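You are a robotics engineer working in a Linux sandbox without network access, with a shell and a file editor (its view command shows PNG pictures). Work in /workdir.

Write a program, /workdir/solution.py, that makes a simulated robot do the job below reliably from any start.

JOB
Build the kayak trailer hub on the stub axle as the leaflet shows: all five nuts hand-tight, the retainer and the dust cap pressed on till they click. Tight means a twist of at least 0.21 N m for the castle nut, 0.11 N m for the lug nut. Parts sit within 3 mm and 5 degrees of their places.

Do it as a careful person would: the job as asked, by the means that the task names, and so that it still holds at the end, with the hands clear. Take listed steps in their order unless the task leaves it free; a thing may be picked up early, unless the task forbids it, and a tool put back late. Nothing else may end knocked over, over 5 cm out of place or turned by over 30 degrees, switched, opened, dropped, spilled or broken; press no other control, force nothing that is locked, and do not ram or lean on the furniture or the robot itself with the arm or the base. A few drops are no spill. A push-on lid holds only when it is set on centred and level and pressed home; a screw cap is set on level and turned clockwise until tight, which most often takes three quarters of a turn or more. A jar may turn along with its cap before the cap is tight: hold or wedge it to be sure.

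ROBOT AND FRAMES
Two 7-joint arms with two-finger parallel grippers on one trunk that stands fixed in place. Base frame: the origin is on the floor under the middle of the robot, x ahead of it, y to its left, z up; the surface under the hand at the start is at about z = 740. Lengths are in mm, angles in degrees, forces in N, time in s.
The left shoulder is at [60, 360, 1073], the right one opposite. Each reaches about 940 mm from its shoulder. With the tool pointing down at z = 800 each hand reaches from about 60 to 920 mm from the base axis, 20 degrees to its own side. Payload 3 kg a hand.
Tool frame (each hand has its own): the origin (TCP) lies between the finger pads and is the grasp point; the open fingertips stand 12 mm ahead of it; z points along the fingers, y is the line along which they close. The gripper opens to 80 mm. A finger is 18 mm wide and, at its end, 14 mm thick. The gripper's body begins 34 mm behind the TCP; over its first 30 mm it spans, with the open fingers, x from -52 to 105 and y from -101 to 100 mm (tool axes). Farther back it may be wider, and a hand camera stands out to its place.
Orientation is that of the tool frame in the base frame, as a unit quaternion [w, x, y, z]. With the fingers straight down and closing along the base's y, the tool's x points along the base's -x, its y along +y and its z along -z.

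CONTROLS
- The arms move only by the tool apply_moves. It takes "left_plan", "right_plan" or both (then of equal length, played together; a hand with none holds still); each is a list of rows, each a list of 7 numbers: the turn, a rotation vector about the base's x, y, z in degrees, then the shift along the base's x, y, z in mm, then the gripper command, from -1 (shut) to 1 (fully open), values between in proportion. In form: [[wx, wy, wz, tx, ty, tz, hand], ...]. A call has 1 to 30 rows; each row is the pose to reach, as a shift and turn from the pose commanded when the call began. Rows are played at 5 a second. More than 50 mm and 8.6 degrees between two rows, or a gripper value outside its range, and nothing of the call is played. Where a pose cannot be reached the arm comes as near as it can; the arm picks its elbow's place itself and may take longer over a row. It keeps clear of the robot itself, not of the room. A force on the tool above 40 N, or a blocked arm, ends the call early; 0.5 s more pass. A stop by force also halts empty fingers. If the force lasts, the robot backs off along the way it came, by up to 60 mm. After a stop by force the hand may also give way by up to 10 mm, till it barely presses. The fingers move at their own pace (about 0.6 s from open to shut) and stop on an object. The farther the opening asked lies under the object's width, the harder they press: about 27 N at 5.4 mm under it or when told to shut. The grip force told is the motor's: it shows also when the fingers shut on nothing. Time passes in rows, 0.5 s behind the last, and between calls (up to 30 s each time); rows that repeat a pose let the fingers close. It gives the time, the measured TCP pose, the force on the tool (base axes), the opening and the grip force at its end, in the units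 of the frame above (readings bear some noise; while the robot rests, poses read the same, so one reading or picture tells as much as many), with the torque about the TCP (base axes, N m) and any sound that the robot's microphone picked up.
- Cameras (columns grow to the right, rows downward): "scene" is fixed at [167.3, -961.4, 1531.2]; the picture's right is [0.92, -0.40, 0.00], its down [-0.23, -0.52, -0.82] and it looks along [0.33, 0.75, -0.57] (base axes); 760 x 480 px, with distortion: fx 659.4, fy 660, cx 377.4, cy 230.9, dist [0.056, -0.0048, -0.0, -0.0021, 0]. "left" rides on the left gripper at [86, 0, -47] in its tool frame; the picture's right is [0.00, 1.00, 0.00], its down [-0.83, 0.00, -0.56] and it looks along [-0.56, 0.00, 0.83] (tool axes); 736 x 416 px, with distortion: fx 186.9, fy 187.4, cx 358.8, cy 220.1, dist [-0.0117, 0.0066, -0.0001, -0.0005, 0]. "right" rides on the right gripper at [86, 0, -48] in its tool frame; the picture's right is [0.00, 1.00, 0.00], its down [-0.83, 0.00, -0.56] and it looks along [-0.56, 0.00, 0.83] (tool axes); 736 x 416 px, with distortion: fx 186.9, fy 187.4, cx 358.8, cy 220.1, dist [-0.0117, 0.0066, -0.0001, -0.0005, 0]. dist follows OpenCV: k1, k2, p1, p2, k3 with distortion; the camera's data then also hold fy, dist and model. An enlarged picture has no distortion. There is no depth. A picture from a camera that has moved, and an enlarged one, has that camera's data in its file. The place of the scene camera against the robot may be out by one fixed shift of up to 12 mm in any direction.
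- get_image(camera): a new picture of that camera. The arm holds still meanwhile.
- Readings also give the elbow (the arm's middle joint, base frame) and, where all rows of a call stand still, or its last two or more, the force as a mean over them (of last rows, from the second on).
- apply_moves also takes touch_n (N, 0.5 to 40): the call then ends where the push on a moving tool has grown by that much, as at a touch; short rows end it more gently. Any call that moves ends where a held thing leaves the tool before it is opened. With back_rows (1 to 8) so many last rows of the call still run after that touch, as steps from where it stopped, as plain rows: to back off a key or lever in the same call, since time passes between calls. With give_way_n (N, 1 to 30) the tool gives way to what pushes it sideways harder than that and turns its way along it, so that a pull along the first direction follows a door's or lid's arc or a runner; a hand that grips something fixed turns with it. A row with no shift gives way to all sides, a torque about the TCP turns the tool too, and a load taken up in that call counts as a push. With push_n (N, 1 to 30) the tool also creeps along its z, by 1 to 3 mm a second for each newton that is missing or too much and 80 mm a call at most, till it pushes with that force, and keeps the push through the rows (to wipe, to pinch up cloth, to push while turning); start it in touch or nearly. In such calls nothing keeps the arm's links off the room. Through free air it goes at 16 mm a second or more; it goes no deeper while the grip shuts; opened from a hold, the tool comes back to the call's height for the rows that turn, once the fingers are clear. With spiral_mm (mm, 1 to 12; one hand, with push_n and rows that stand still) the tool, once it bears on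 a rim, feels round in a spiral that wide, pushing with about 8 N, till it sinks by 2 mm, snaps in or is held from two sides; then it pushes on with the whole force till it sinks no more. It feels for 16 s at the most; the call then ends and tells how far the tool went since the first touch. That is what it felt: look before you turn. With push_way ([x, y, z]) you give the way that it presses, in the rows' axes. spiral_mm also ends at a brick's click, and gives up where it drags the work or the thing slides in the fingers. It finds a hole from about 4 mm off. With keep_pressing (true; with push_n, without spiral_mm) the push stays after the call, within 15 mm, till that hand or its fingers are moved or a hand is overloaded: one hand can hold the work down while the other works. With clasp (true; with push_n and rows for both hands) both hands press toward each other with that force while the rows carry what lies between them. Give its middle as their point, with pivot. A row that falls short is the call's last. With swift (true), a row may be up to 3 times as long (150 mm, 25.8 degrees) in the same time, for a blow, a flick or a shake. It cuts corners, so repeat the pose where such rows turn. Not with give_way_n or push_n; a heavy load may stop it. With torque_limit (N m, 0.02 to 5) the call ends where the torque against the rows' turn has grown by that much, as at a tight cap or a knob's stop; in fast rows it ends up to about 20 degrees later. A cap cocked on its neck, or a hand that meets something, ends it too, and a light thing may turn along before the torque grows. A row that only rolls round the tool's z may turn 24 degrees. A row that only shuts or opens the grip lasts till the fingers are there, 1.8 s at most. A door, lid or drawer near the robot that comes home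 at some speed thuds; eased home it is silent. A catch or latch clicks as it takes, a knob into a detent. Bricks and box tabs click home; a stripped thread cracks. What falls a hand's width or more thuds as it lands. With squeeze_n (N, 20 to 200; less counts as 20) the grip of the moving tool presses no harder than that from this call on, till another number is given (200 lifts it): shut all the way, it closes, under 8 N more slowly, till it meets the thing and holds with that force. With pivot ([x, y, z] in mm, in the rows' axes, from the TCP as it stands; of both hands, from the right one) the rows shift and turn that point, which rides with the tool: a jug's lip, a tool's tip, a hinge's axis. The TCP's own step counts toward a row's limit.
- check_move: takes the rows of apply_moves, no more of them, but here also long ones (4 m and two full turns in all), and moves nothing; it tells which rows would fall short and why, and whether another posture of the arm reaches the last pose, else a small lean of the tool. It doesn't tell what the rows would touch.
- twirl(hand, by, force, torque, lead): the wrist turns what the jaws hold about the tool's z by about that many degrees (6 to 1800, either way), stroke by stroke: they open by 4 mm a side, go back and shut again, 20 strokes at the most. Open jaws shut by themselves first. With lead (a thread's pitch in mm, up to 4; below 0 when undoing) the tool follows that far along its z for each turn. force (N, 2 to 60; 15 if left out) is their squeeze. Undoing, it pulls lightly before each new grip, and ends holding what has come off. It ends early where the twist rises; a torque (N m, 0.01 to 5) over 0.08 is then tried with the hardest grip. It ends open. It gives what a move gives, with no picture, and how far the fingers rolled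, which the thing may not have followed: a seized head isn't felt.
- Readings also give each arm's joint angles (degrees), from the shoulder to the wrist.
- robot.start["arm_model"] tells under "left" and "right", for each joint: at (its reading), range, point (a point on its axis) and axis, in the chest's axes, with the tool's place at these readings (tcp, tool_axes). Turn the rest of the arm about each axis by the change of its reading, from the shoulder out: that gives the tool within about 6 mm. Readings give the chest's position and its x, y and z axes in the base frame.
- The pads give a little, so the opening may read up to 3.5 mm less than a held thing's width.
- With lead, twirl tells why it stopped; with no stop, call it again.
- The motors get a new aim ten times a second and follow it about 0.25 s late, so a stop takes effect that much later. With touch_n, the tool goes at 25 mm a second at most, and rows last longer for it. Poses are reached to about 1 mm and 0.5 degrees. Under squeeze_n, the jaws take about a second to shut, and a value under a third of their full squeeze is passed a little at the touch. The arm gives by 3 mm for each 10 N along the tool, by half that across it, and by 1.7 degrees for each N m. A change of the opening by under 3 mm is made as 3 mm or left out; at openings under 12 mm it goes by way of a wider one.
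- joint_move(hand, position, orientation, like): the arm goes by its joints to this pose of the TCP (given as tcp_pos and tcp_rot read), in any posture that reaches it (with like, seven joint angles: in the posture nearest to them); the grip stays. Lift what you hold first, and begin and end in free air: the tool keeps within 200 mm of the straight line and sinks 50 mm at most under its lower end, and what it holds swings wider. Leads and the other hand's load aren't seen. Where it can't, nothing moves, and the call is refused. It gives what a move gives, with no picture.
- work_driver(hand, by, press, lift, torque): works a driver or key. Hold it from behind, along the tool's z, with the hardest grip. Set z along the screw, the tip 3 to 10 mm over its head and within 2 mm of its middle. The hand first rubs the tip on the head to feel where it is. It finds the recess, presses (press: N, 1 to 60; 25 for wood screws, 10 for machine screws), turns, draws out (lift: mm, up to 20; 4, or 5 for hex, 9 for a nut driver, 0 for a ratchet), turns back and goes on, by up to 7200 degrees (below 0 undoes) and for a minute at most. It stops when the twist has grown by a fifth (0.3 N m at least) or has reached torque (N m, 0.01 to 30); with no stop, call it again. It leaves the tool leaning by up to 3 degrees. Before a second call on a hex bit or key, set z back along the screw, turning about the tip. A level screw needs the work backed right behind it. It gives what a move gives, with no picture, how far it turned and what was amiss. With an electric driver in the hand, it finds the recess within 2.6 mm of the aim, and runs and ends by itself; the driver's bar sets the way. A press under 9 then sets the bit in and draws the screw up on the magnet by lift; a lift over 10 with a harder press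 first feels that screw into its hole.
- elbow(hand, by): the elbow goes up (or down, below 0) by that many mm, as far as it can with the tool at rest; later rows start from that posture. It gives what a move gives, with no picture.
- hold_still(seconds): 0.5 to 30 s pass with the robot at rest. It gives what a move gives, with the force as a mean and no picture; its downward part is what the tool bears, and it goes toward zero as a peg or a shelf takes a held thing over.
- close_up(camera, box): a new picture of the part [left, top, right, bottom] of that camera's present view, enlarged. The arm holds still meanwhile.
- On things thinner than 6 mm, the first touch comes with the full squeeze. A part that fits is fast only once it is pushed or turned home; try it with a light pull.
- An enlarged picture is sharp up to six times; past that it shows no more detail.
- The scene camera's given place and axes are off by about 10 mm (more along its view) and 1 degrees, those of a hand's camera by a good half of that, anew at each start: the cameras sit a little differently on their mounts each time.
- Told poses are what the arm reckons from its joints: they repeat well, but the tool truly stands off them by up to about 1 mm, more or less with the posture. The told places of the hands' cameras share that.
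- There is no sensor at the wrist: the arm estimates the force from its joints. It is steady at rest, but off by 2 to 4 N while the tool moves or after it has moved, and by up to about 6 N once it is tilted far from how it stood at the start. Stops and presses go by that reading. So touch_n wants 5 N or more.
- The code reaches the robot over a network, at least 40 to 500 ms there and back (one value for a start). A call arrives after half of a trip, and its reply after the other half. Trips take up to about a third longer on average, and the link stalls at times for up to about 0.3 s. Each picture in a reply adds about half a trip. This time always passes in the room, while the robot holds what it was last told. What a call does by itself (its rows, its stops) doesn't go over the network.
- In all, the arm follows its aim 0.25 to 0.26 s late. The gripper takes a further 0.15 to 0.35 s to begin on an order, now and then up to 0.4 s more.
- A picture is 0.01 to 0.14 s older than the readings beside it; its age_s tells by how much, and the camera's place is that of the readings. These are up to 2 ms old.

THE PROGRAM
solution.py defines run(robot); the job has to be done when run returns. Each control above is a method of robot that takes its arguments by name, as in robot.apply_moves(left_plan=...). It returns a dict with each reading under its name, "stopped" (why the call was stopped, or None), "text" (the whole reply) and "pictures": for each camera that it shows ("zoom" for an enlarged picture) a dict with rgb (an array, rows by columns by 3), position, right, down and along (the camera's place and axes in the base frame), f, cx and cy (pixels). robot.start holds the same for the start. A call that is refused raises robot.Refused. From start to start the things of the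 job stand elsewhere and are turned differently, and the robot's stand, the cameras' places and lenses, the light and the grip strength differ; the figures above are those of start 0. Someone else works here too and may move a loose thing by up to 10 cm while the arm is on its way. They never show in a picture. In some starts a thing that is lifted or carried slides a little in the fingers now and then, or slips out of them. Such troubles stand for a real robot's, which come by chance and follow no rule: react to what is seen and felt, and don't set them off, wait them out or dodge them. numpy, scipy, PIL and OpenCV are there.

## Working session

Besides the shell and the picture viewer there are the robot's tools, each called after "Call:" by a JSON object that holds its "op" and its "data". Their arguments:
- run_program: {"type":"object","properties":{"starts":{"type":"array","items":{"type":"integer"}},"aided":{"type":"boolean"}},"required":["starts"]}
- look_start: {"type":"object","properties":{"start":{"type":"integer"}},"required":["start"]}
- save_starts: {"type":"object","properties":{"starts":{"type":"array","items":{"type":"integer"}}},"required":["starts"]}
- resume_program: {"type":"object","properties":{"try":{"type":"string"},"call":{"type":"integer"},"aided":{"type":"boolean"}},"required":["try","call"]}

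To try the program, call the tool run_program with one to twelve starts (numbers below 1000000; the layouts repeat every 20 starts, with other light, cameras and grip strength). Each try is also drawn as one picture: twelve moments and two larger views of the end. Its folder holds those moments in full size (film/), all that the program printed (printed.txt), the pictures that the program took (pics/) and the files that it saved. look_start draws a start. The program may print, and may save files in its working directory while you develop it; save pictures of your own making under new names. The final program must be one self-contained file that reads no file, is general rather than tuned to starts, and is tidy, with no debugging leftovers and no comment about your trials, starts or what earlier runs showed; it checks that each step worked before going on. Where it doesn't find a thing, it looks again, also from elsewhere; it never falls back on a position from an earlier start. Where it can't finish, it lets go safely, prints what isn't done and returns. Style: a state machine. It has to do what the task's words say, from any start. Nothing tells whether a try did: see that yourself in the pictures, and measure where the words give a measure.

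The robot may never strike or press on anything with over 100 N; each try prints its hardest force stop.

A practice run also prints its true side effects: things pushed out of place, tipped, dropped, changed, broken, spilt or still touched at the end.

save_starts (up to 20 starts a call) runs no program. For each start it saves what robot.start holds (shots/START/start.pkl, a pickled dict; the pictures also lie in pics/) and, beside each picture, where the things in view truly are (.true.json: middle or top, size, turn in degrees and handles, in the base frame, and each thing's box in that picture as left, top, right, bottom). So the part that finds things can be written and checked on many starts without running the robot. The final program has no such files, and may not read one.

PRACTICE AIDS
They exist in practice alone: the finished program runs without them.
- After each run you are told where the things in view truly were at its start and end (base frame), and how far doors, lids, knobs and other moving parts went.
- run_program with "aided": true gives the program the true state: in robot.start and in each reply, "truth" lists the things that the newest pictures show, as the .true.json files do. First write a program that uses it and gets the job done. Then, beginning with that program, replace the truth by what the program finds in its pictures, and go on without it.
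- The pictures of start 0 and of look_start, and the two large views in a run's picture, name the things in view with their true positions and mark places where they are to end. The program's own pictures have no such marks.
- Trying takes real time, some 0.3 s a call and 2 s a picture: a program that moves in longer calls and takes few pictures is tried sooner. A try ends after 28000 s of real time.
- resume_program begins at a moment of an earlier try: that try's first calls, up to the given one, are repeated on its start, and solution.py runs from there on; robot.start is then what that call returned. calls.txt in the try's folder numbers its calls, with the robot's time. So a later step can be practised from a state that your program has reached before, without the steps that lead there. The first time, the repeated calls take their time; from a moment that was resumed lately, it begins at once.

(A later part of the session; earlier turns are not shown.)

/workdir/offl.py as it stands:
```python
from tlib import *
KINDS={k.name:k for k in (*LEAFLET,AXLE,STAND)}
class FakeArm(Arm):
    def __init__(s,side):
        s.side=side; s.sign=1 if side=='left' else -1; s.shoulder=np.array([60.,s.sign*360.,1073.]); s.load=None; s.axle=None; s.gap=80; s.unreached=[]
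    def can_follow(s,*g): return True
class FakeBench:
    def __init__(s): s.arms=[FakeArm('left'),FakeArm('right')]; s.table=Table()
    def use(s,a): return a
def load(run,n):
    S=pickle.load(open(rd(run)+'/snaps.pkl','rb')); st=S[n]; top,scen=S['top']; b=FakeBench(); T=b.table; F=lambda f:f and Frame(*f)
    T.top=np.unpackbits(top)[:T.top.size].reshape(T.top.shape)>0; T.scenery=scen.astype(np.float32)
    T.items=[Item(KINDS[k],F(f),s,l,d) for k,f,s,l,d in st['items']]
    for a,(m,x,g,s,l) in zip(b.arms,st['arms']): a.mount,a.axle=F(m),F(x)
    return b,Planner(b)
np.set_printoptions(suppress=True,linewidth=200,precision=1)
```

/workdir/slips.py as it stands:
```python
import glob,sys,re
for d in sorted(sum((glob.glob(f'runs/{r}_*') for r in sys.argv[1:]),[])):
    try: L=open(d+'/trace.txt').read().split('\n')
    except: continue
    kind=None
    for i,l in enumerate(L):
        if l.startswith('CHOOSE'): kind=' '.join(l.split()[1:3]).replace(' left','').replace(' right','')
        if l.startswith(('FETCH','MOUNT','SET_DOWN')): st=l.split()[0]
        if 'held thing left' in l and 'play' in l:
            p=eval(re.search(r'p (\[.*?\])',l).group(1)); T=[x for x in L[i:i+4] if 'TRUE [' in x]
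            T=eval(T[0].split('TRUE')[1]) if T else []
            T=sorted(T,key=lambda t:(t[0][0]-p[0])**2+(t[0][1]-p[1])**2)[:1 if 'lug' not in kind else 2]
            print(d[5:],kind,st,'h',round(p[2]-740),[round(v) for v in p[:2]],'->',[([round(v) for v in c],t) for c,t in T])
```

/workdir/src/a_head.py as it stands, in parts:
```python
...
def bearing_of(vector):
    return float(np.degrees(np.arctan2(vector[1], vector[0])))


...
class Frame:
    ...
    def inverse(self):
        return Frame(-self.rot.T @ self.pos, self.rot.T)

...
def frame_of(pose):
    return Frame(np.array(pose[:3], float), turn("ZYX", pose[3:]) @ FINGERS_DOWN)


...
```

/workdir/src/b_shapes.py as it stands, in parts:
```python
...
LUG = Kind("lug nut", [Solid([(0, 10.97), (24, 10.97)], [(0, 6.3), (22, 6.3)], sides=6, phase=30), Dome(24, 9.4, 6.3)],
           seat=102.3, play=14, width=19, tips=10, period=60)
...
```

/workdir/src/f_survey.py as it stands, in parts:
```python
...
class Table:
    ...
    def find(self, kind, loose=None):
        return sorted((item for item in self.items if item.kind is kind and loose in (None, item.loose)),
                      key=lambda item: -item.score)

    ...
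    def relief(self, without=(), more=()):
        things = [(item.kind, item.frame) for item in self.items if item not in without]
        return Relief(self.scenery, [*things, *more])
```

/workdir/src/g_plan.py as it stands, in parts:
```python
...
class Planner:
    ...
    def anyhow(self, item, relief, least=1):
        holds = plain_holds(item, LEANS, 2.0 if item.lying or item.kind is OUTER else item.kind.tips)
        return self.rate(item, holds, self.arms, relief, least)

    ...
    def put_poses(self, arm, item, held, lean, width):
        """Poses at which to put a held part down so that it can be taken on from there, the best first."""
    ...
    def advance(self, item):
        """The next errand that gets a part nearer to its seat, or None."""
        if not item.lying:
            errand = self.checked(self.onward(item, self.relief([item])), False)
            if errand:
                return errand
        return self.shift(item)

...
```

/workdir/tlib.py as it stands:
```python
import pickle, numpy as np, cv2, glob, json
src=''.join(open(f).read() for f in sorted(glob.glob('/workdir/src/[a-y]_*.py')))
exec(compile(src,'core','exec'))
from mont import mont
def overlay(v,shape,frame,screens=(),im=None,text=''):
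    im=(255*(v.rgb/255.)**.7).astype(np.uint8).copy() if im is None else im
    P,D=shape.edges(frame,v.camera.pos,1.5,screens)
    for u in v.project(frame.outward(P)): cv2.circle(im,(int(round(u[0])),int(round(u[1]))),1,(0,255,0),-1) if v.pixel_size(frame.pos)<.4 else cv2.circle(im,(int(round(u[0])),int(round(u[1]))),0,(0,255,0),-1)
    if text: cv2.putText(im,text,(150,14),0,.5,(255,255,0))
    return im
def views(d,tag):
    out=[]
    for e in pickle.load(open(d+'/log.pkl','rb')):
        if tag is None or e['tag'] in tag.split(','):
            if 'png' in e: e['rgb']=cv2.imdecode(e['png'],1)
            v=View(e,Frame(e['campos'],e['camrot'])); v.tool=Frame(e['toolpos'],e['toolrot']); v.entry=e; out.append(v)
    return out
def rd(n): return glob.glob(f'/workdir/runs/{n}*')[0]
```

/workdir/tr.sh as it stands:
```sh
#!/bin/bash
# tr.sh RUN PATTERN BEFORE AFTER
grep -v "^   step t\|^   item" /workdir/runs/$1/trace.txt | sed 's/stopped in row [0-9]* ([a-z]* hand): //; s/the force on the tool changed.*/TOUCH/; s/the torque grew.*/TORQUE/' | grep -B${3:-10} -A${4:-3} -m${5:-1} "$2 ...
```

Call:
{"op": "run_program", "data": {"starts": [42,43,44,45,46,47,48,50,52,53,55,57], "aided": true}}

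```text
start 42: the program ran to its end; ended at 1950 s after 1172 calls; force stops 0; side effects: none; picture: runs/043_start42/film.png
truly, at the start (base frame, mm): grease seal middle [781.0, 153.0, 744.0], turned -68.0 degrees; taper bearing middle [458.0, 339.0, 748.0], turned 160.0 degrees; taper bearing middle [479.0, 2.0, 747.0], turned -56.0 degrees; alloy wheel hub middle [602.0, 434.0, 786.0], turned -31.0 degrees; spindle washer middle [783.0, 53.0, 760.0], turned -108.0 degrees; castle nut middle [586.0, -86.0, 749.0], turned -102.0 degrees; blue nut retainer middle [537.0, 143.0, 746.0], turned 85.0 degrees; lug nut middle [709.0, 221.0, 749.0], turned -152.0 degrees; lug nut middle [502.0, 195.0, 749.0], turned 164.0 degrees; lug nut middle [488.0, -237.0, 749.0], turned -2.0 degrees; lug nut middle [729.0, -109.0, 749.0], turned -167.0 degrees; dust cap middle [602.0, -222.0, 756.0], turned 76.0 degrees
truly, at the end (base frame, mm): grease seal middle [650.0, 100.0, 776.0], turned -67.0 degrees; taper bearing middle [650.0, 100.0, 787.0], turned 156.0 degrees; taper bearing middle [650.0, 100.0, 843.0], turned -13.0 degrees; alloy wheel hub middle [650.0, 100.0, 817.0], turned -4.0 degrees; spindle washer middle [650.0, 100.0, 852.0], turned 54.0 degrees; castle nut middle [650.0, 100.0, 863.0], turned -174.0 degrees; blue nut retainer middle [650.0, 100.0, 868.0], turned 100.0 degrees; lug nut middle [683.0, 61.0, 857.0], turned 102.0 degrees; lug nut middle [612.0, 66.0, 857.0], turned -169.0 degrees; lug nut middle [616.0, 138.0, 857.0], turned -19.0 degrees; lug nut middle [688.0, 133.0, 857.0], turned -168.0 degrees; dust cap middle [650.0, 100.0, 868.0], turned 58.0 degrees
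Setback: the grease seal is no longer where it was
The hub is built.
step 12 calls 1172 real 2625 cpu 40

start 43: the program ran to its end; ended at 553 s after 365 calls; force stops 0; side effects: none; picture: runs/043_start43/film.png
truly, at the start (base frame, mm): grease seal middle [400.0, 268.0, 744.0], turned -98.0 degrees; taper bearing middle [620.0, 51.0, 748.0], turned -179.0 degrees; taper bearing middle [458.0, -236.0, 747.0], turned -75.0 degrees; alloy wheel hub middle [495.0, 136.0, 786.0], turned 92.0 degrees; spindle washer middle [643.0, -210.0, 760.0], turned -94.0 degrees; castle nut middle [393.0, 3.0, 749.0], turned 45.0 degrees; blue nut retainer middle [421.0, -369.0, 746.0], turned 72.0 degrees; lug nut middle [461.0, 369.0, 749.0], turned 99.0 degrees; lug nut middle [337.0, 76.0, 749.0], turned -157.0 degrees; lug nut middle [540.0, -173.0, 749.0], turned 172.0 degrees; lug nut middle [534.0, -276.0, 749.0], turned 57.0 degrees; dust cap middle [370.0, -119.0, 756.0], turned 2.0 degrees; leaflet middle [825.0, 51.0, 873.0], turned -97.0 degrees; washer stand middle [643.0, -210.0, 752.0], turned -94.0 degrees
truly, at the end (base frame, mm): 
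Setback: the right arm did not get there: stopped in row 20 (right hand): the held thing left the tool; the commanded pose is now the measured one
The inner bearing is not found.
Not done: inner bearing, hub, outer bearing, washer, castle nut, retainer, lug nut, lug nut, lug nut, lug nut, dust cap.
step 1 calls 365 real 406 cpu 34

start 44: the program ran to its end; ended at 1830 s after 1121 calls; force stops 0; side effects: none; picture: runs/043_start44/film.png
truly, at the start (base frame, mm): grease seal middle [492.0, -15.0, 744.0], turned -160.0 degrees; taper bearing middle [360.0, 328.0, 748.0], turned 41.0 degrees; taper bearing middle [385.0, -40.0, 747.0], turned -65.0 degrees; alloy wheel hub middle [493.0, 259.0, 786.0], turned -93.0 degrees; spindle washer middle [642.0, -62.0, 760.0], turned -101.0 degrees; castle nut middle [348.0, 152.0, 749.0], turned 94.0 degrees; blue nut retainer middle [385.0, 52.0, 746.0], turned 7.0 degrees; lug nut middle [563.0, 402.0, 749.0], turned -109.0 degrees; lug nut middle [329.0, 226.0, 749.0], turned 23.0 degrees; lug nut middle [514.0, -161.0, 749.0], turned 150.0 degrees; lug nut middle [354.0, -174.0, 749.0], turned 159.0 degrees; dust cap middle [661.0, 171.0, 756.0], turned 17.0 degrees; washer stand middle [642.0, -62.0, 752.0], turned -101.0 degrees; leaflet middle [833.0, 10.0, 873.0], turned -96.0 degrees
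truly, at the end (base frame, mm): grease seal middle [500.0, 100.0, 776.0], turned -118.0 degrees; taper bearing middle [500.0, 100.0, 842.0], turned -27.0 degrees; alloy wheel hub middle [500.0, 100.0, 817.0], turned -100.0 degrees; spindle washer middle [500.0, 100.0, 852.0], turned -82.0 degrees; blue nut retainer middle [500.0, 100.0, 868.0], turned 59.0 degrees; lug nut middle [529.0, 58.0, 857.0], turned 96.0 degrees; lug nut middle [542.0, 129.0, 857.0], turned -115.0 degrees; lug nut middle [471.0, 141.0, 857.0], turned -26.0 degrees; lug nut middle [459.0, 71.0, 857.0], turned -115.0 degrees; dust cap middle [500.0, 100.0, 868.0], turned 23.0 degrees; wheel chock middle [900.0, -420.0, 790.0], turned -96.0 degrees; work gloves middle [866.0, 598.0, 753.0], turned -82.0 degrees
Setback: the left arm did not get there: stopped in row 7 (left hand): the held thing left the tool; the commanded pose is now the measured one
Setback: the lug nut is not in the fingers as it should be
Setback: the right arm did not get there: stopped in row 1 (right hand): the held thing left the tool; the commanded pose is now the measured one
The hub is built.
step 12 calls 1121 real 2610 cpu 43

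start 45: the program ran to its end; ended at 2037 s after 1119 calls; force stops 0; side effects: none; picture: runs/043_start45/film.png
truly, at the start (base frame, mm): grease seal middle [448.0, 0.0, 744.0], turned 110.0 degrees; taper bearing middle [573.0, 313.0, 748.0], turned -142.0 degrees; taper bearing middle [601.0, -142.0, 747.0], turned -114.0 degrees; alloy wheel hub middle [650.0, 172.0, 786.0], turned -135.0 degrees; spindle washer middle [715.0, -156.0, 760.0], turned -95.0 degrees; castle nut middle [744.0, -10.0, 749.0], turned -161.0 degrees; blue nut retainer middle [504.0, -272.0, 746.0], turned -34.0 degrees; lug nut middle [515.0, 99.0, 749.0], turned -53.0 degrees; lug nut middle [783.0, 356.0, 749.0], turned -141.0 degrees; lug nut middle [579.0, -337.0, 749.0], turned -166.0 degrees; lug nut middle [429.0, -66.0, 749.0], turned -158.0 degrees; dust cap middle [501.0, -153.0, 756.0], turned 56.0 degrees; washer stand middle [715.0, -156.0, 752.0], turned -95.0 degrees
truly, at the end (base frame, mm): grease seal middle [600.0, 0.0, 776.0], turned 64.0 degrees; taper bearing middle [600.0, 0.0, 787.0], turned -130.0 degrees; taper bearing middle [600.0, 0.0, 842.0], turned 150.0 degrees; alloy wheel hub middle [600.0, 0.0, 817.0], turned -90.0 degrees; spindle washer middle [600.0, -1.0, 852.0], turned -147.0 degrees; castle nut middle [600.0, 0.0, 863.0], turned 174.0 degrees; blue nut retainer middle [600.0, 0.0, 868.0], turned -47.0 degrees; lug nut middle [564.0, 36.0, 857.0], turned 105.0 degrees; lug nut middle [636.0, -36.0, 857.0], turned 104.0 degrees; lug nut middle [564.0, -36.0, 857.0], turned -165.0 degrees; lug nut middle [636.0, 36.0, 857.0], turned 75.0 degrees; dust cap middle [600.0, 0.0, 868.0], turned 26.0 degrees
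The hub is built.
step 12 calls 1119 real 2875 cpu 39

start 46: the program ran to its end; ended at 2121 s after 1126 calls; force stops 1, the hardest at 41 N; side effects: none; picture: runs/043_start46/film.png
truly, at the start (base frame, mm): grease seal middle [470.0, -5.0, 744.0], turned 46.0 degrees; taper bearing middle [627.0, 169.0, 748.0], turned -109.0 degrees; taper bearing middle [564.0, -235.0, 747.0], turned -63.0 degrees; alloy wheel hub middle [593.0, 363.0, 786.0], turned -11.0 degrees; spindle washer middle [702.0, -181.0, 760.0], turned -65.0 degrees; castle nut middle [502.0, -133.0, 749.0], turned -100.0 degrees; blue nut retainer middle [682.0, -55.0, 746.0], turned -118.0 degrees; lug nut middle [760.0, -24.0, 749.0], turned -169.0 degrees; lug nut middle [497.0, 94.0, 749.0], turned 111.0 degrees; lug nut middle [526.0, -326.0, 749.0], turned 121.0 degrees; lug nut middle [500.0, -204.0, 749.0], turned -64.0 degrees; dust cap middle [702.0, -400.0, 756.0], turned 145.0 degrees; washer stand middle [702.0, -181.0, 752.0], turned -65.0 degrees
truly, at the end (base frame, mm): grease seal middle [600.0, -50.0, 776.0], turned -2.0 degrees; taper bearing middle [600.0, -50.0, 787.0], turned -154.0 degrees; taper bearing middle [600.0, -50.0, 843.0], turned -74.0 degrees; alloy wheel hub middle [600.0, -50.0, 817.0], turned 2.0 degrees; spindle washer middle [600.0, -50.0, 852.0], turned -72.0 degrees; castle nut middle [600.0, -50.0, 863.0], turned -170.0 degrees; blue nut retainer middle [600.0, -50.0, 868.0], turned 66.0 degrees; lug nut middle [565.0, -88.0, 857.0], turned -102.0 degrees; lug nut middle [637.0, -85.0, 857.0], turned -132.0 degrees; lug nut middle [634.0, -13.0, 857.0], turned -162.0 degrees; lug nut middle [562.0, -16.0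, 857.0], turned -73.0 degrees; dust cap middle [600.0, -50.0, 870.0], turned 147.0 degrees
Setback: the inner bearing is no longer where it was
The hub is built.
step 12 calls 1126 real 3418 cpu 41

start 47: the program ran to its end; ended at 1893 s after 1179 calls; force stops 0; side effects: none; picture: runs/043_start47/film.png
truly, at the start (base frame, mm): grease seal middle [715.0, -79.0, 744.0], turned -150.0 degrees; taper bearing middle [535.0, 407.0, 748.0], turned -180.0 degrees; taper bearing middle [551.0, -99.0, 747.0], turned -101.0 degrees; alloy wheel hub middle [695.0, 168.0, 786.0], turned -70.0 degrees; spindle washer middle [578.0, -211.0, 760.0], turned -103.0 degrees; castle nut middle [754.0, 36.0, 749.0], turned -17.0 degrees; blue nut retainer middle [782.0, -232.0, 746.0], turned 172.0 degrees; lug nut middle [420.0, 60.0, 749.0], turned -175.0 degrees; lug nut middle [544.0, 295.0, 749.0], turned 70.0 degrees; lug nut middle [542.0, -365.0, 749.0], turned -14.0 degrees; lug nut middle [431.0, -200.0, 749.0], turned 32.0 degrees; dust cap middle [461.0, -46.0, 756.0], turned 44.0 degrees; washer stand middle [578.0, -211.0, 752.0], turned -103.0 degrees; leaflet middle [926.0, 34.0, 873.0], turned -100.0 degrees
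truly, at the end (base frame, mm): grease seal middle [600.0, 0.0, 776.0], turned -179.0 degrees; taper bearing middle [600.0, -1.0, 787.0], turned 179.0 degrees; taper bearing middle [600.0, 0.0, 843.0], turned -124.0 degrees; alloy wheel hub middle [600.0, -1.0, 817.0], turned -92.0 degrees; spindle washer middle [600.0, 0.0, 852.0], turned -119.0 degrees; castle nut middle [600.0, 0.0, 863.0], turned -8.0 degrees; blue nut retainer middle [600.0, 0.0, 868.0], turned 156.0 degrees; lug nut middle [565.0, 37.0, 857.0], turned -138.0 degrees; lug nut middle [634.0, -38.0, 857.0], turned 103.0 degrees; lug nut middle [637.0, 34.0, 857.0], turned -107.0 degrees; lug nut middle [562.0, -35.0, 857.0], turned -168.0 degrees; dust cap middle [600.0, -1.0, 868.0], turned -4.0 degrees; washer stand middle [578.0, -211.0, 752.0], turned -103.0 degrees
Setback: the outer bearing is no longer where it was
The hub is built.
step 12 calls 1179 real 2661 cpu 40

start 48: the program ran to its end; ended at 2213 s after 1402 calls; force stops 0; side effects: none; picture: runs/043_start48/film.png
truly, at the start (base frame, mm): grease seal middle [602.0, 144.0, 744.0], turned -166.0 degrees; taper bearing middle [379.0, 58.0, 748.0], turned -69.0 degrees; taper bearing middle [473.0, -345.0, 747.0], turned -73.0 degrees; alloy wheel hub middle [587.0, -4.0, 786.0], turned 108.0 degrees; spindle washer middle [601.0, -376.0, 760.0], turned -128.0 degrees; castle nut middle [600.0, -259.0, 749.0], turned -166.0 degrees; blue nut retainer middle [607.0, -153.0, 746.0], turned 165.0 degrees; lug nut middle [393.0, -224.0, 749.0], turned -79.0 degrees; lug nut middle [418.0, 205.0, 749.0], turned -68.0 degrees; lug nut middle [515.0, -118.0, 749.0], turned 156.0 degrees; lug nut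 middle [392.0, -368.0, 749.0], turned -135.0 degrees; dust cap middle [345.0, -116.0, 756.0], turned -129.0 degrees; washer stand middle [601.0, -376.0, 752.0], turned -128.0 degrees
truly, at the end (base frame, mm): grease seal middle [500.0, -200.0, 776.0], turned 163.0 degrees; taper bearing middle [500.0, -200.0, 787.0], turned -137.0 degrees; taper bearing middle [500.0, -200.0, 843.0], turned -119.0 degrees; alloy wheel hub middle [500.0, -200.0, 817.0], turned 84.0 degrees; spindle washer middle [501.0, -200.0, 852.0], turned -130.0 degrees; castle nut middle [500.0, -200.0, 863.0], turned 7.0 degrees; blue nut retainer middle [500.0, -200.0, 868.0], turned -3.0 degrees; lug nut middle [532.0, -240.0, 857.0], turned -141.0 degrees; lug nut middle [469.0, -161.0, 857.0], turned 98.0 degrees; lug nut middle [540.0, -168.0, 857.0], turned 129.0 degrees; lug nut middle [461.0, -232.0, 857.0], turned -172.0 degrees; dust cap middle [500.0, -200.0, 870.0], turned -165.0 degrees; washer stand middle [601.0, -376.0, 752.0], turned -128.0 degrees; leaflet middle [833.0, -285.0, 873.0], turned -95.0 degrees; work gloves middle [866.0, 298.0, 753.0], turned -82.0 degrees
Setback: the lug nut does not go onto its seat
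The hub is built.
step 12 calls 1402 real 3014 cpu 73

start 50: the program ran to its end; ended at 2143 s after 1188 calls; force stops 0; side effects: none; picture: runs/043_start50/film.png
truly, at the start (base frame, mm): grease seal middle [551.0, 459.0, 744.0], turned 84.0 degrees; taper bearing middle [577.0, 230.0, 748.0], turned -95.0 degrees; taper bearing middle [428.0, 50.0, 747.0], turned -70.0 degrees; alloy wheel hub middle [693.0, 313.0, 786.0], turned 170.0 degrees; spindle washer middle [587.0, -45.0, 760.0], turned -118.0 degrees; castle nut middle [478.0, -21.0, 749.0], turned 42.0 degrees; blue nut retainer middle [454.0, -232.0, 746.0], turned 142.0 degrees; lug nut middle [553.0, 382.0, 749.0], turned 175.0 degrees; lug nut middle [746.0, 492.0, 749.0], turned -9.0 degrees; lug nut middle [485.0, 155.0, 749.0], turned 123.0 degrees; lug nut middle [654.0, -155.0, 749.0], turned 161.0 degrees; dust cap middle [735.0, 181.0, 756.0], turned 50.0 degrees; washer stand middle [587.0, -45.0, 752.0], turned -118.0 degrees; leaflet middle [900.0, 189.0, 873.0], turned -86.0 degrees
truly, at the end (base frame, mm): grease seal middle [600.0, 100.0, 776.0], turned 70.0 degrees; taper bearing middle [600.0, 100.0, 787.0], turned -131.0 degrees; taper bearing middle [600.0, 100.0, 843.0], turned -36.0 degrees; alloy wheel hub middle [600.0, 100.0, 817.0], turned -178.0 degrees; spindle washer middle [599.0, 100.0, 852.0], turned -161.0 degrees; castle nut middle [600.0, 100.0, 863.0], turned 16.0 degrees; blue nut retainer middle [600.0, 100.0, 868.0], turned 134.0 degrees; lug nut middle [635.0, 138.0, 857.0], turned 76.0 degrees; lug nut middle [637.0, 66.0, 857.0], turned 107.0 degrees; lug nut middle [563.0, 135.0, 857.0], turned -13.0 degrees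; lug nut middle [566.0, 63.0, 857.0], turned -102.0 degrees; dust cap middle [600.0, 100.0, 868.0], turned 64.0 degrees
Setback: the inner bearing is no longer where it was
Setback: the left arm did not get there: stopped in row 5 (left hand): the held thing left the tool; the commanded pose is now the measured one
The hub is built.
step 12 calls 1188 real 3336 cpu 44

start 52: the program ran to its end; ended at 1900 s after 1241 calls; force stops 0; side effects: none; picture: runs/043_start52/film.png
truly, at the start (base frame, mm): grease seal middle [477.0, 234.0, 744.0], turned -69.0 degrees; taper bearing middle [453.0, 140.0, 748.0], turned 164.0 degrees; taper bearing middle [504.0, -186.0, 747.0], turned -71.0 degrees; alloy wheel hub middle [687.0, -5.0, 786.0], turned -100.0 degrees; spindle washer middle [642.0, -186.0, 760.0], turned -63.0 degrees; castle nut middle [476.0, -5.0, 749.0], turned 175.0 degrees; blue nut retainer middle [764.0, -205.0, 746.0], turned -19.0 degrees; lug nut middle [542.0, 151.0, 749.0], turned 11.0 degrees; lug nut middle [729.0, 157.0, 749.0], turned -162.0 degrees; lug nut middle [515.0, -251.0, 749.0], turned -81.0 degrees; lug nut middle [521.0, -390.0, 749.0], turned -150.0 degrees; dust cap middle [414.0, -186.0, 756.0], turned -90.0 degrees; washer stand middle [642.0, -186.0, 752.0], turned -63.0 degrees
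truly, at the end (base frame, mm): grease seal middle [600.0, 0.0, 776.0], turned -55.0 degrees; taper bearing middle [600.0, 0.0, 787.0], turned -166.0 degrees; taper bearing middle [600.0, 0.0, 843.0], turned -129.0 degrees; alloy wheel hub middle [600.0, 0.0, 817.0], turned 96.0 degrees; spindle washer middle [600.0, -1.0, 852.0], turned -70.0 degrees; castle nut middle [600.0, 0.0, 863.0], turned 137.0 degrees; blue nut retainer middle [600.0, 0.0, 868.0], turned -26.0 degrees; lug nut middle [560.0, 32.0, 857.0], turned 112.0 degrees; lug nut middle [640.0, -31.0, 857.0], turned 111.0 degrees; lug nut middle [568.0, -39.0, 857.0], turned -98.0 degrees; lug nut middle [632.0, 40.0, 857.0], turned -99.0 degrees; dust cap middle [600.0, 0.0, 868.0], turned -23.0 degrees
The hub is built.
step 12 calls 1241 real 2587 cpu 44

start 53: the program ran to its end; ended at 2126 s after 1370 calls; force stops 0; side effects: none; picture: runs/043_start53/film.png
truly, at the start (base frame, mm): grease seal middle [462.0, 166.0, 744.0], turned 149.0 degrees; taper bearing middle [451.0, 308.0, 748.0], turned -3.0 degrees; taper bearing middle [503.0, -77.0, 747.0], turned -119.0 degrees; alloy wheel hub middle [649.0, 258.0, 786.0], turned -26.0 degrees; spindle washer middle [717.0, -48.0, 760.0], turned -65.0 degrees; castle nut middle [464.0, -5.0, 749.0], turned -109.0 degrees; blue nut retainer middle [705.0, 106.0, 746.0], turned -168.0 degrees; lug nut middle [494.0, 455.0, 749.0], turned -101.0 degrees; lug nut middle [498.0, 404.0, 749.0], turned -175.0 degrees; lug nut middle [709.0, -158.0, 749.0], turned -150.0 degrees; lug nut middle [554.0, -207.0, 749.0], turned -101.0 degrees; dust cap middle [643.0, -201.0, 756.0], turned -10.0 degrees; washer stand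 middle [717.0, -48.0, 752.0], turned -65.0 degrees; leaflet middle [917.0, 28.0, 873.0], turned -81.0 degrees
truly, at the end (base frame, mm): grease seal middle [600.0, 100.0, 776.0], turned 178.0 degrees; taper bearing middle [600.0, 100.0, 787.0], turned 10.0 degrees; taper bearing middle [600.0, 100.0, 842.0], turned -150.0 degrees; alloy wheel hub middle [600.0, 100.0, 817.0], turned 0.0 degrees; spindle washer middle [600.0, 100.0, 852.0], turned -94.0 degrees; castle nut middle [600.0, 100.0, 863.0], turned 157.0 degrees; blue nut retainer middle [600.0, 100.0, 868.0], turned -45.0 degrees; lug nut middle [564.0, 136.0, 857.0], turned 106.0 degrees; lug nut middle [636.0, 136.0, 857.0], turned 75.0 degrees; lug nut middle [564.0, 64.0, 857.0], turned -165.0 degrees; lug nut middle [636.0, 65.0, 857.0], turned -15.0 degrees; dust cap middle [600.0, 100.0, 868.0], turned -24.0 degrees
Setback: the castle nut is no longer where it was
The hub is built.
step 12 calls 1370 real 2745 cpu 51

start 55: the program ran to its end; ended at 2666 s after 1526 calls; force stops 0; side effects: none; picture: runs/043_start55/film.png
truly, at the start (base frame, mm): grease seal middle [458.0, 172.0, 744.0], turned -85.0 degrees; taper bearing middle [441.0, 91.0, 748.0], turned 57.0 degrees; taper bearing middle [386.0, -29.0, 747.0], turned -101.0 degrees; alloy wheel hub middle [655.0, 60.0, 786.0], turned -107.0 degrees; spindle washer middle [537.0, -123.0, 760.0], turned -77.0 degrees; castle nut middle [471.0, -317.0, 749.0], turned 168.0 degrees; blue nut retainer middle [390.0, -397.0, 746.0], turned -102.0 degrees; lug nut middle [490.0, 376.0, 749.0], turned -160.0 degrees; lug nut middle [618.0, 332.0, 749.0], turned -94.0 degrees; lug nut middle [373.0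, -216.0, 749.0], turned 169.0 degrees; lug nut middle [664.0, -147.0, 749.0], turned -136.0 degrees; dust cap middle [714.0, -242.0, 756.0], turned 9.0 degrees; leaflet middle [892.0, -31.0, 873.0], turned -97.0 degrees
truly, at the end (base frame, mm): grease seal middle [550.0, 0.0, 776.0], turned -38.0 degrees; taper bearing middle [550.0, 0.0, 843.0], turned -149.0 degrees; alloy wheel hub middle [550.0, 0.0, 817.0], turned -93.0 degrees; spindle washer middle [550.0, 0.0, 852.0], turned -135.0 degrees; castle nut middle [550.0, 0.0, 863.0], turned 128.0 degrees; blue nut retainer middle [550.0, 0.0, 868.0], turned -103.0 degrees; lug nut middle [516.0, 38.0, 857.0], turned 102.0 degrees; lug nut middle [584.0, -38.0, 857.0], turned 101.0 degrees; lug nut middle [588.0, 34.0, 857.0], turned 71.0 degrees; lug nut middle [489.0, -105.0, 750.0], turned 57.0 degrees; dust cap middle [714.0, -242.0, 756.0], turned 9.0 degrees
Setback: the right arm did not get there: stopped in row 3 (right hand): the held thing left the tool; the commanded pose is now the measured one
Setback: the right arm did not get there: stopped in row 8 (right hand): the held thing left the tool; the commanded pose is now the measured one
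Setback: the right arm did not get there: stopped in row 15 (right hand): the held thing left the tool; the commanded pose is now the measured one
Setback: the left arm did not get there: stopped in row 6 (left hand): the held thing left the tool; the commanded pose is now the measured one
Setback: the left arm did not get there: stopped in row 10 (left hand): the held thing left the tool; the commanded pose is now the measured one
Setback: the hand cannot get at the lug nut
Setback: the hand cannot get at the lug nut
Setback: the hand cannot get at the lug nut
Setback: the hand cannot get at the lug nut
Setback: the hand cannot get at the lug nut
Setback: the hand cannot get at the lug nut
Setback: the hand cannot get at the lug nut
Setback: the hand cannot get at the lug nut
Setback: the hand cannot get at the lug nut
Not done: lug nut, dust cap.
step 10 calls 1526 real 2821 cpu 83

start 57: the program ran to its end; ended at 1844 s after 1026 calls; force stops 0; side effects: none; picture: runs/043_start57/film.png
truly, at the start (base frame, mm): grease seal middle [628.0, -147.0, 744.0], turned 34.0 degrees; taper bearing middle [480.0, 196.0, 748.0], turned -85.0 degrees; taper bearing middle [522.0, -111.0, 747.0], turned -83.0 degrees; alloy wheel hub middle [639.0, 142.0, 786.0], turned 59.0 degrees; spindle washer middle [719.0, -145.0, 760.0], turned -74.0 degrees; castle nut middle [529.0, -232.0, 749.0], turned -74.0 degrees; blue nut retainer middle [800.0, 25.0, 746.0], turned 84.0 degrees; lug nut middle [560.0, 341.0, 749.0], turned -40.0 degrees; lug nut middle [613.0, 367.0, 749.0], turned 74.0 degrees; lug nut middle [433.0, 8.0, 749.0], turned 159.0 degrees; lug nut middle [423.0, -262.0, 749.0], turned 155.0 degrees; dust cap middle [573.0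, -317.0, 756.0], turned 142.0 degrees; washer stand middle [719.0, -145.0, 752.0], turned -74.0 degrees
truly, at the end (base frame, mm): grease seal middle [600.0, 0.0, 776.0], turned 20.0 degrees; taper bearing middle [600.0, 0.0, 787.0], turned -76.0 degrees; taper bearing middle [600.0, 0.0, 843.0], turned -116.0 degrees; alloy wheel hub middle [600.0, 0.0, 817.0], turned 81.0 degrees; spindle washer middle [600.0, 0.0, 852.0], turned -112.0 degrees; castle nut middle [600.0, 0.0, 863.0], turned -118.0 degrees; blue nut retainer middle [600.0, 0.0, 868.0], turned 108.0 degrees; lug nut middle [630.0, -41.0, 857.0], turned 156.0 degrees; lug nut middle [569.0, 41.0, 857.0], turned 85.0 degrees; lug nut middle [559.0, -30.0, 857.0], turned -173.0 degrees; lug nut middle [640.0, 30.0, 857.0], turned -115.0 degrees; dust cap middle [600.0, 0.0, 868.0], turned 133.0 degrees
The hub is built.
step 12 calls 1026 real 3129 cpu 36
```

```bash
cd /workdir; python3 slips.py 043; ./tr.sh 043_start43 "SETBACK" 12 20 | cut -c1-200; echo; ./tr.sh 043_start55 "cannot get at" 40 3 | cut -c1-200
```

```text
043_start43 inner bearing MOUNT h 162 [550, -71] -> [([660, -129, 747], 180)]
043_start44 lug nut MOUNT h 44 [629, 263] -> [([627, 326, 755], 0), ([500, 100, 868], 0)]
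043_start44 lug nut FETCH h 46 [588, -180] -> [([586, -181, 755], 0), ([530, 58, 857], 0)]
043_start50 lug nut SET_DOWN h 40 [619, 421] -> [([623, 429, 750], 90), ([563, 135, 857], 0)]
043_start55 outer bearing FETCH h 45 [385, -29] -> [([386, -29, 747], 180)]
043_start55 washer MOUNT h 54 [417, -72] -> [([450, -86, 742], 0)]
043_start55 lug nut MOUNT h 135 [485, -93] -> [([489, -105, 750], 90), ([550, 0, 863], 0)]
043_start55 lug nut MOUNT h 43 [678, 236] -> [([652, 269, 750], 90), ([515, 37, 857], 0)]
043_start55 lug nut SET_DOWN h 52 [589, 270] -> [([582, 283, 750], 90), ([515, 37, 857], 0)]
   let go t 227.3 p [499.2, -50.4, 849.3] yaw -0.2 F [0.8, -1.0, -1.6] T [0.17, 0.03, 0.05] gap 58.7  
SECURE call 154 t 230.6 grease seal
   fit 52 inspect grease seal [501.18 -50.12 776.3 ] tilt 12.6 yaw -8.3 score 0.72
   inspect grease seal high 3.83 off [ 0.82 -0.09]
      TRUE grease seal [500.0, -51.0, 780.0] yaw -82.0 tilt 13 [769.0, 791.0]
CHOOSE inner bearing right [621.  51. 753. 105.   0.   0.] cost 0.5 put None cpu 0.1 [-29.  -2.  11. 120.   1.  63. -18.]
FETCH call 162 t 241.7 inner bearing
   fit 53 pick inner bearing [621.23  49.91 740.81] tilt 0.0 yaw 0.0 score 0.56
   fit 54 in_hand inner bearing [621.49  50.52 762.47] tilt 0.4 yaw -0.1 score 0.59
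   held [-0.12  0.02 12.33] [-0.4 -0.3] gap 45.0
MOUNT call 174 t 259.9 inner bearing
   play t 265.1 p [549.9, -71.3, 902.3] yaw 16.3 F [0.6, -0.9, -0.5] T [0.27, 0.07, 0.02] gap 40.1 thud the held thing left the tool; the commanded pose is now the measured on
   SETBACK the right arm did not get there: the held thing left the tool; the commanded pose is now the measured one
      TRUE [([660.0, -129.0, 747.0], 180), ([458.0, -236.0, 747.0], 180)]
RECOVER call 176 t 265.1 inner bearing
SEARCH call 182 t 272.7 inner bearing
   fit 61 inspect inner bearing [501.39 -49.55 777.16] tilt 6.5 yaw 1.0 score 0.43
   fit 62 inspect inner bearing [500.24 -49.45 777.11] tilt 0.6 yaw -0.3 score 0.43
   inspect inner bearing high None off [120.16 101.26]
FINISH call 355 t 535.2 inner bearing

   let go t 1551.0 p [584.5, -37.1, 874.7] yaw -47.2 F [1.5, -0.4, -1.0] T [-0.11, 0.09, -0.14] gap 28.8  
SECURE call 945 t 1554.0 lug nut
   fit 143 inspect lug nut [584.08 -36.68 851.84] tilt 0.2 yaw -17.4 score 0.76
   inspect lug nut high 9.62 off [-0.5   0.54]
      TRUE lug nut [584.0, -37.0, 866.0] yaw 103.0 tilt 0 [851.0, 881.0]
   trim [ 0.82 -0.48  0.06 -0.25  0.01 -0.26] [ 43.  33.  -7. 102.   6.  45. -14.]
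   play t 1723.4 p [584.6, -37.5, 866.2] yaw -48.5 F [1.7, 0.9, -0.7] T [-0.16, 0.11, 0.08] gap 18.6  TORQUE
   fit 144 inspect lug nut [583.84 -37.26 842.81] tilt 0.2 yaw -17.8 score 0.79
   inspect lug nut high 0.6 off [-0.32  0.35]
      TRUE lug nut [584.0, -37.0, 857.0] yaw 102.0 tilt 0 [842.0, 872.0]
CHOOSE lug nut left [ 362. -215.  757. -190.   50.    0.] cost 2.8 put [674. 152. 768. -19. -33.   0.] cpu 0.4 [ 41.  28.  -4. 102.   2.  51. -12.]
FETCH call 1013 t 1733.8 lug nut
   fit 145 pick lug nut [ 388.66 -219.04  750.12] tilt 90.0 yaw 104.1 score 0.64
   fit 146 in_hand lug nut [ 389.35 -218.91  771.32] tilt 90.0 yaw -84.2 score 0.71
   held [10.88 -0.14 24.17] [-37.    0.6] gap 21.2
SET_DOWN call 1026 t 1759.3 lug nut
   fit 147 in_hand lug nut [677.64 150.4  765.88] tilt 7.3 yaw -18.4 score 0.72
   held [10.9  -0.12 24.19] [-37.    0.5] gap 21.2
   let go t 1777.5 p [673.9, 151.7, 768.7] yaw -18.7 F [1.7, 0.3, -1.3] T [-0.35, 0.31, -0.08] gap 32.0  
CHOOSE lug nut left [680. 150. 762. -48.   0.   0.] cost 0.1 put None cpu 0.0 [ 17.  38.   4. 126.   8. -16.  -8.]
FETCH call 1037 t 1780.2 lug nut
   fit 148 pick lug nut [676.58 149.37 740.52] tilt 0.0 yaw -23.5 score 0.71
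   fit 149 in_hand lug nut [676.13 150.35 762.43] tilt 1.0 yaw -23.7 score 0.81
   held [ 1.26  0.04 20.66] [0.7 0.2] gap 18.8
MOUNT call 1049 t 1799.0 lug nut
   fit 150 sight_hub Shape [549.36   0.52 770.52] tilt 0.0 yaw -3.4 score 0.69
   fit 151 in_hand lug nut [587.74  34.01 894.56] tilt 0.7 yaw -108.0 score 0.82
   held [ 0.68  0.05 23.84] [0.2 0.1] gap 18.6
   trim [ 0.49 -0.33 -0.45 -0.05  0.11  0.04] [ 14.  27.  19. 111. -13.  44. -98.]
   play t 1818.2 p [587.2, 34.1, 875.2] yaw -137.8 F [2.2, 0.6, -0.3] T [-0.17, 0.25, -0.09] gap 18.6  TOUCH
   let go t 1819.6 p [587.3, 33.3, 875.0] yaw -137.8 F [2.0, 0.4, 0.0] T [-0.1, 0.23, -0.09] gap 28.8  
SECURE call 1065 t 1822.6 lug nut
   fit 152 inspect lug nut [587.52  34.62 851.61] tilt 0.4 yaw 12.2 score 0.78
   inspect lug nut high 9.4 off [0.19 0.17]
      TRUE lug nut [587.0, 34.0, 866.0] yaw 72.0 tilt 0 [851.0, 881.0]
   trim [ 0.07 -0.25  0.09  0.03 -0.24 -0.34] [ 13.  29.  19. 111. -14.  42. -97.]
   play t 1995.2 p [587.3, 33.6, 866.8] yaw -144.3 F [0.4, 0.9, 0.1] T [-0.29, -0.03, 0.09] gap 19.2  TORQUE
   fit 153 inspect lug nut [588.09  33.98 842.83] tilt 0.4 yaw 11.2 score 0.75
   inspect lug nut high 0.61 off [0.18 0.16]
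      TRUE lug nut [588.0, 34.0, 857.0] yaw 71.0 tilt 0 [842.0, 872.0]
   SETBACK the hand cannot get at the lug nut
      TRUE [([550.0, 0.0, 863.0], 0), ([550.0, 0.0, 868.0], 0), ([516.0, 38.0, 857.0], 0), ([584.0, -38.0, 857.0], 0), ([588.0, 34.0, 857.0], 0), ([489.0, -105.0, 750.0], 90)]
RECOVER call 1135 t 2006.3 lug nut
SEARCH call 1141 t 2015.5 lug nut
```

View /workdir/runs/043_start43/film.png

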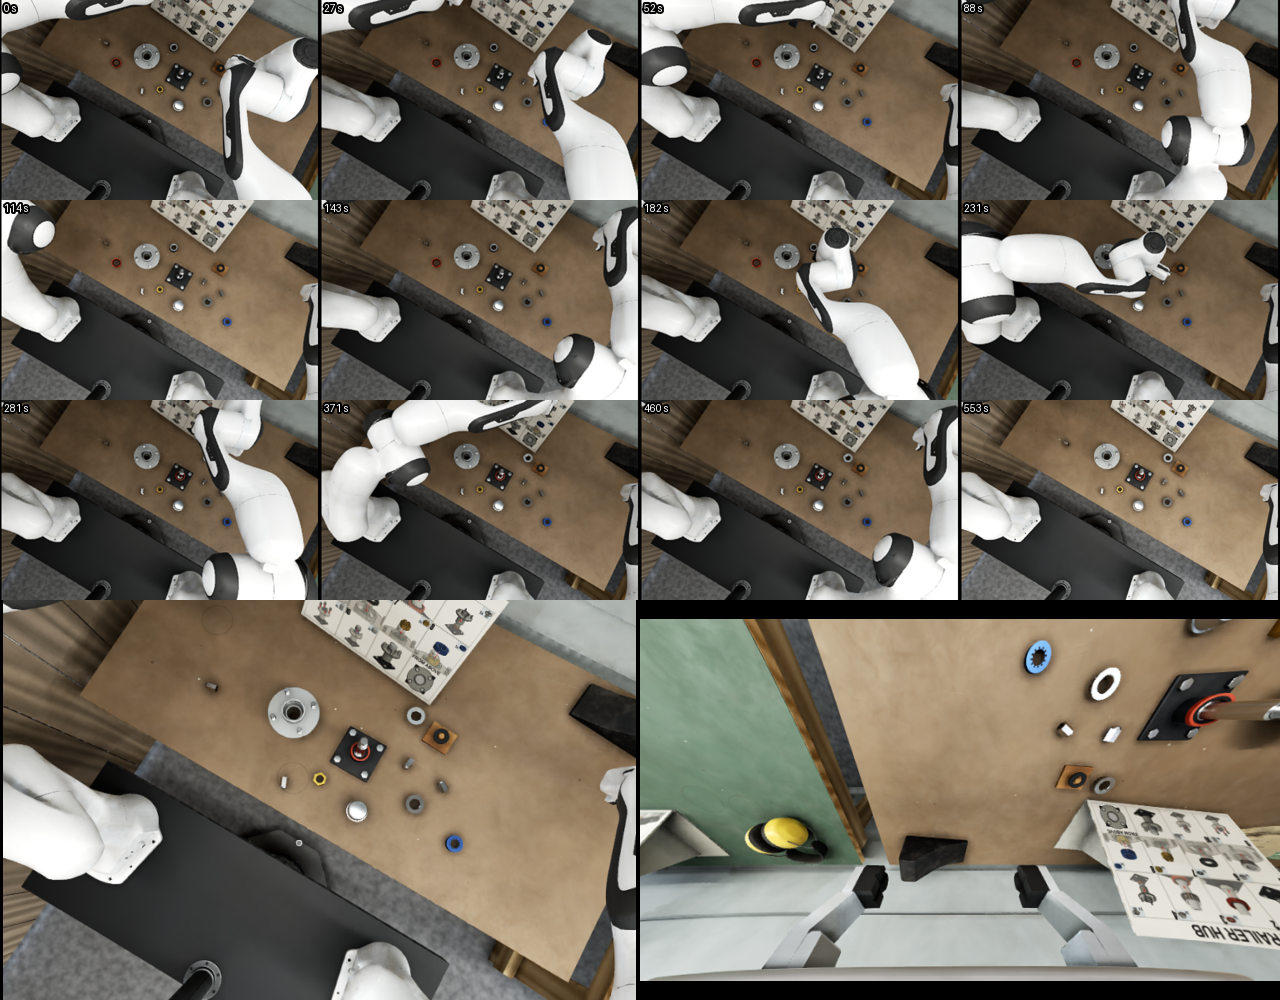

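```bash
cd /workdir; grep -n "cannot follow" runs/043_start55/trace.txt | head; python3 - <<'E'
from offl import *
S=pickle.load(open(rd('043_start55')+'/snaps.pkl','rb')); print([ (k,S[k]['state']) for k in S if k!='top' and 1100<k<1250])
n=[k for k in S if k!='top' and 1100<k<1136][-1]
b,p=load('043_start55',1065)
for i in b.table.items: print(i.kind.name,i.middle,i.loose,round(i.frame.tilt),round(bearing_of(i.frame.axis)))
it=[i for i in b.table.find(LUG,loose=True)][0]
rel=p.relief([it])
print(len(p.anyhow(it,rel)))
for e in p.anyhow(it,rel)[:12]: print(e.arm.side,e.grasp,round(e.cost,1),e.width,len(p.put_poses(e.arm,it,frame_of(e.grasp).inverse()@it.frame,e.grasp[4],e.width)))
print(p.advance(it))
E
```

```text
290:   cannot follow left [array([ 581.,  234.,  857., -148.,   50.,    0.]), array([ 581.,  234.,  812., -148.,   50.,    0.])]
300:   cannot follow left [array([ 641.,  234.,  857., -147.,   50.,    0.]), array([ 641.,  234.,  812., -147.,   50.,    0.])]
310:   cannot follow left [array([ 671.,  263.,  857., -143.,   50.,    0.]), array([ 671.,  263.,  812., -143.,   50.,    0.])]
320:   cannot follow left [array([ 701.,  234.,  857., -146.,   50.,    0.]), array([ 701.,  234.,  812., -146.,   50.,    0.])]
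[(1134, 'choose'), (1135, 'recover'), (1141, 'search'), (1180, 'choose'), (1181, 'recover'), (1187, 'search'), (1223, 'choose'), (1224, 'recover'), (1230, 'search')]
stub axle [549.3   0.2 808.5] False 0 51
washer stand [ 537.1 -124.8  752. ] False 0 0
grease seal [549.7  -0.4 780.1] False 8 -157
inner bearing [549.7  -0.3 791.6] False 2 -142
lug nut [515.   37.9 857.8] False 0 81
castle nut [549.   -0.2 860.4] False 0 114
hub [550.   -0.  816.9] False 0 141
dust cap [ 711.8 -242.5  756.5] True 0 109
retainer [548.9  -0.3 867.7] False 1 17
lug nut [587.3  34.3 857.4] False 0 0
outer bearing [549.8  -0.2 842.1] False 1 180
washer [549.1  -0.4 851.8] False 0 64
lug nut [ 486.8 -105.4  749.5] True 90 57
lug nut [583.8 -37.2 858. ] False 0 88
0
None
```

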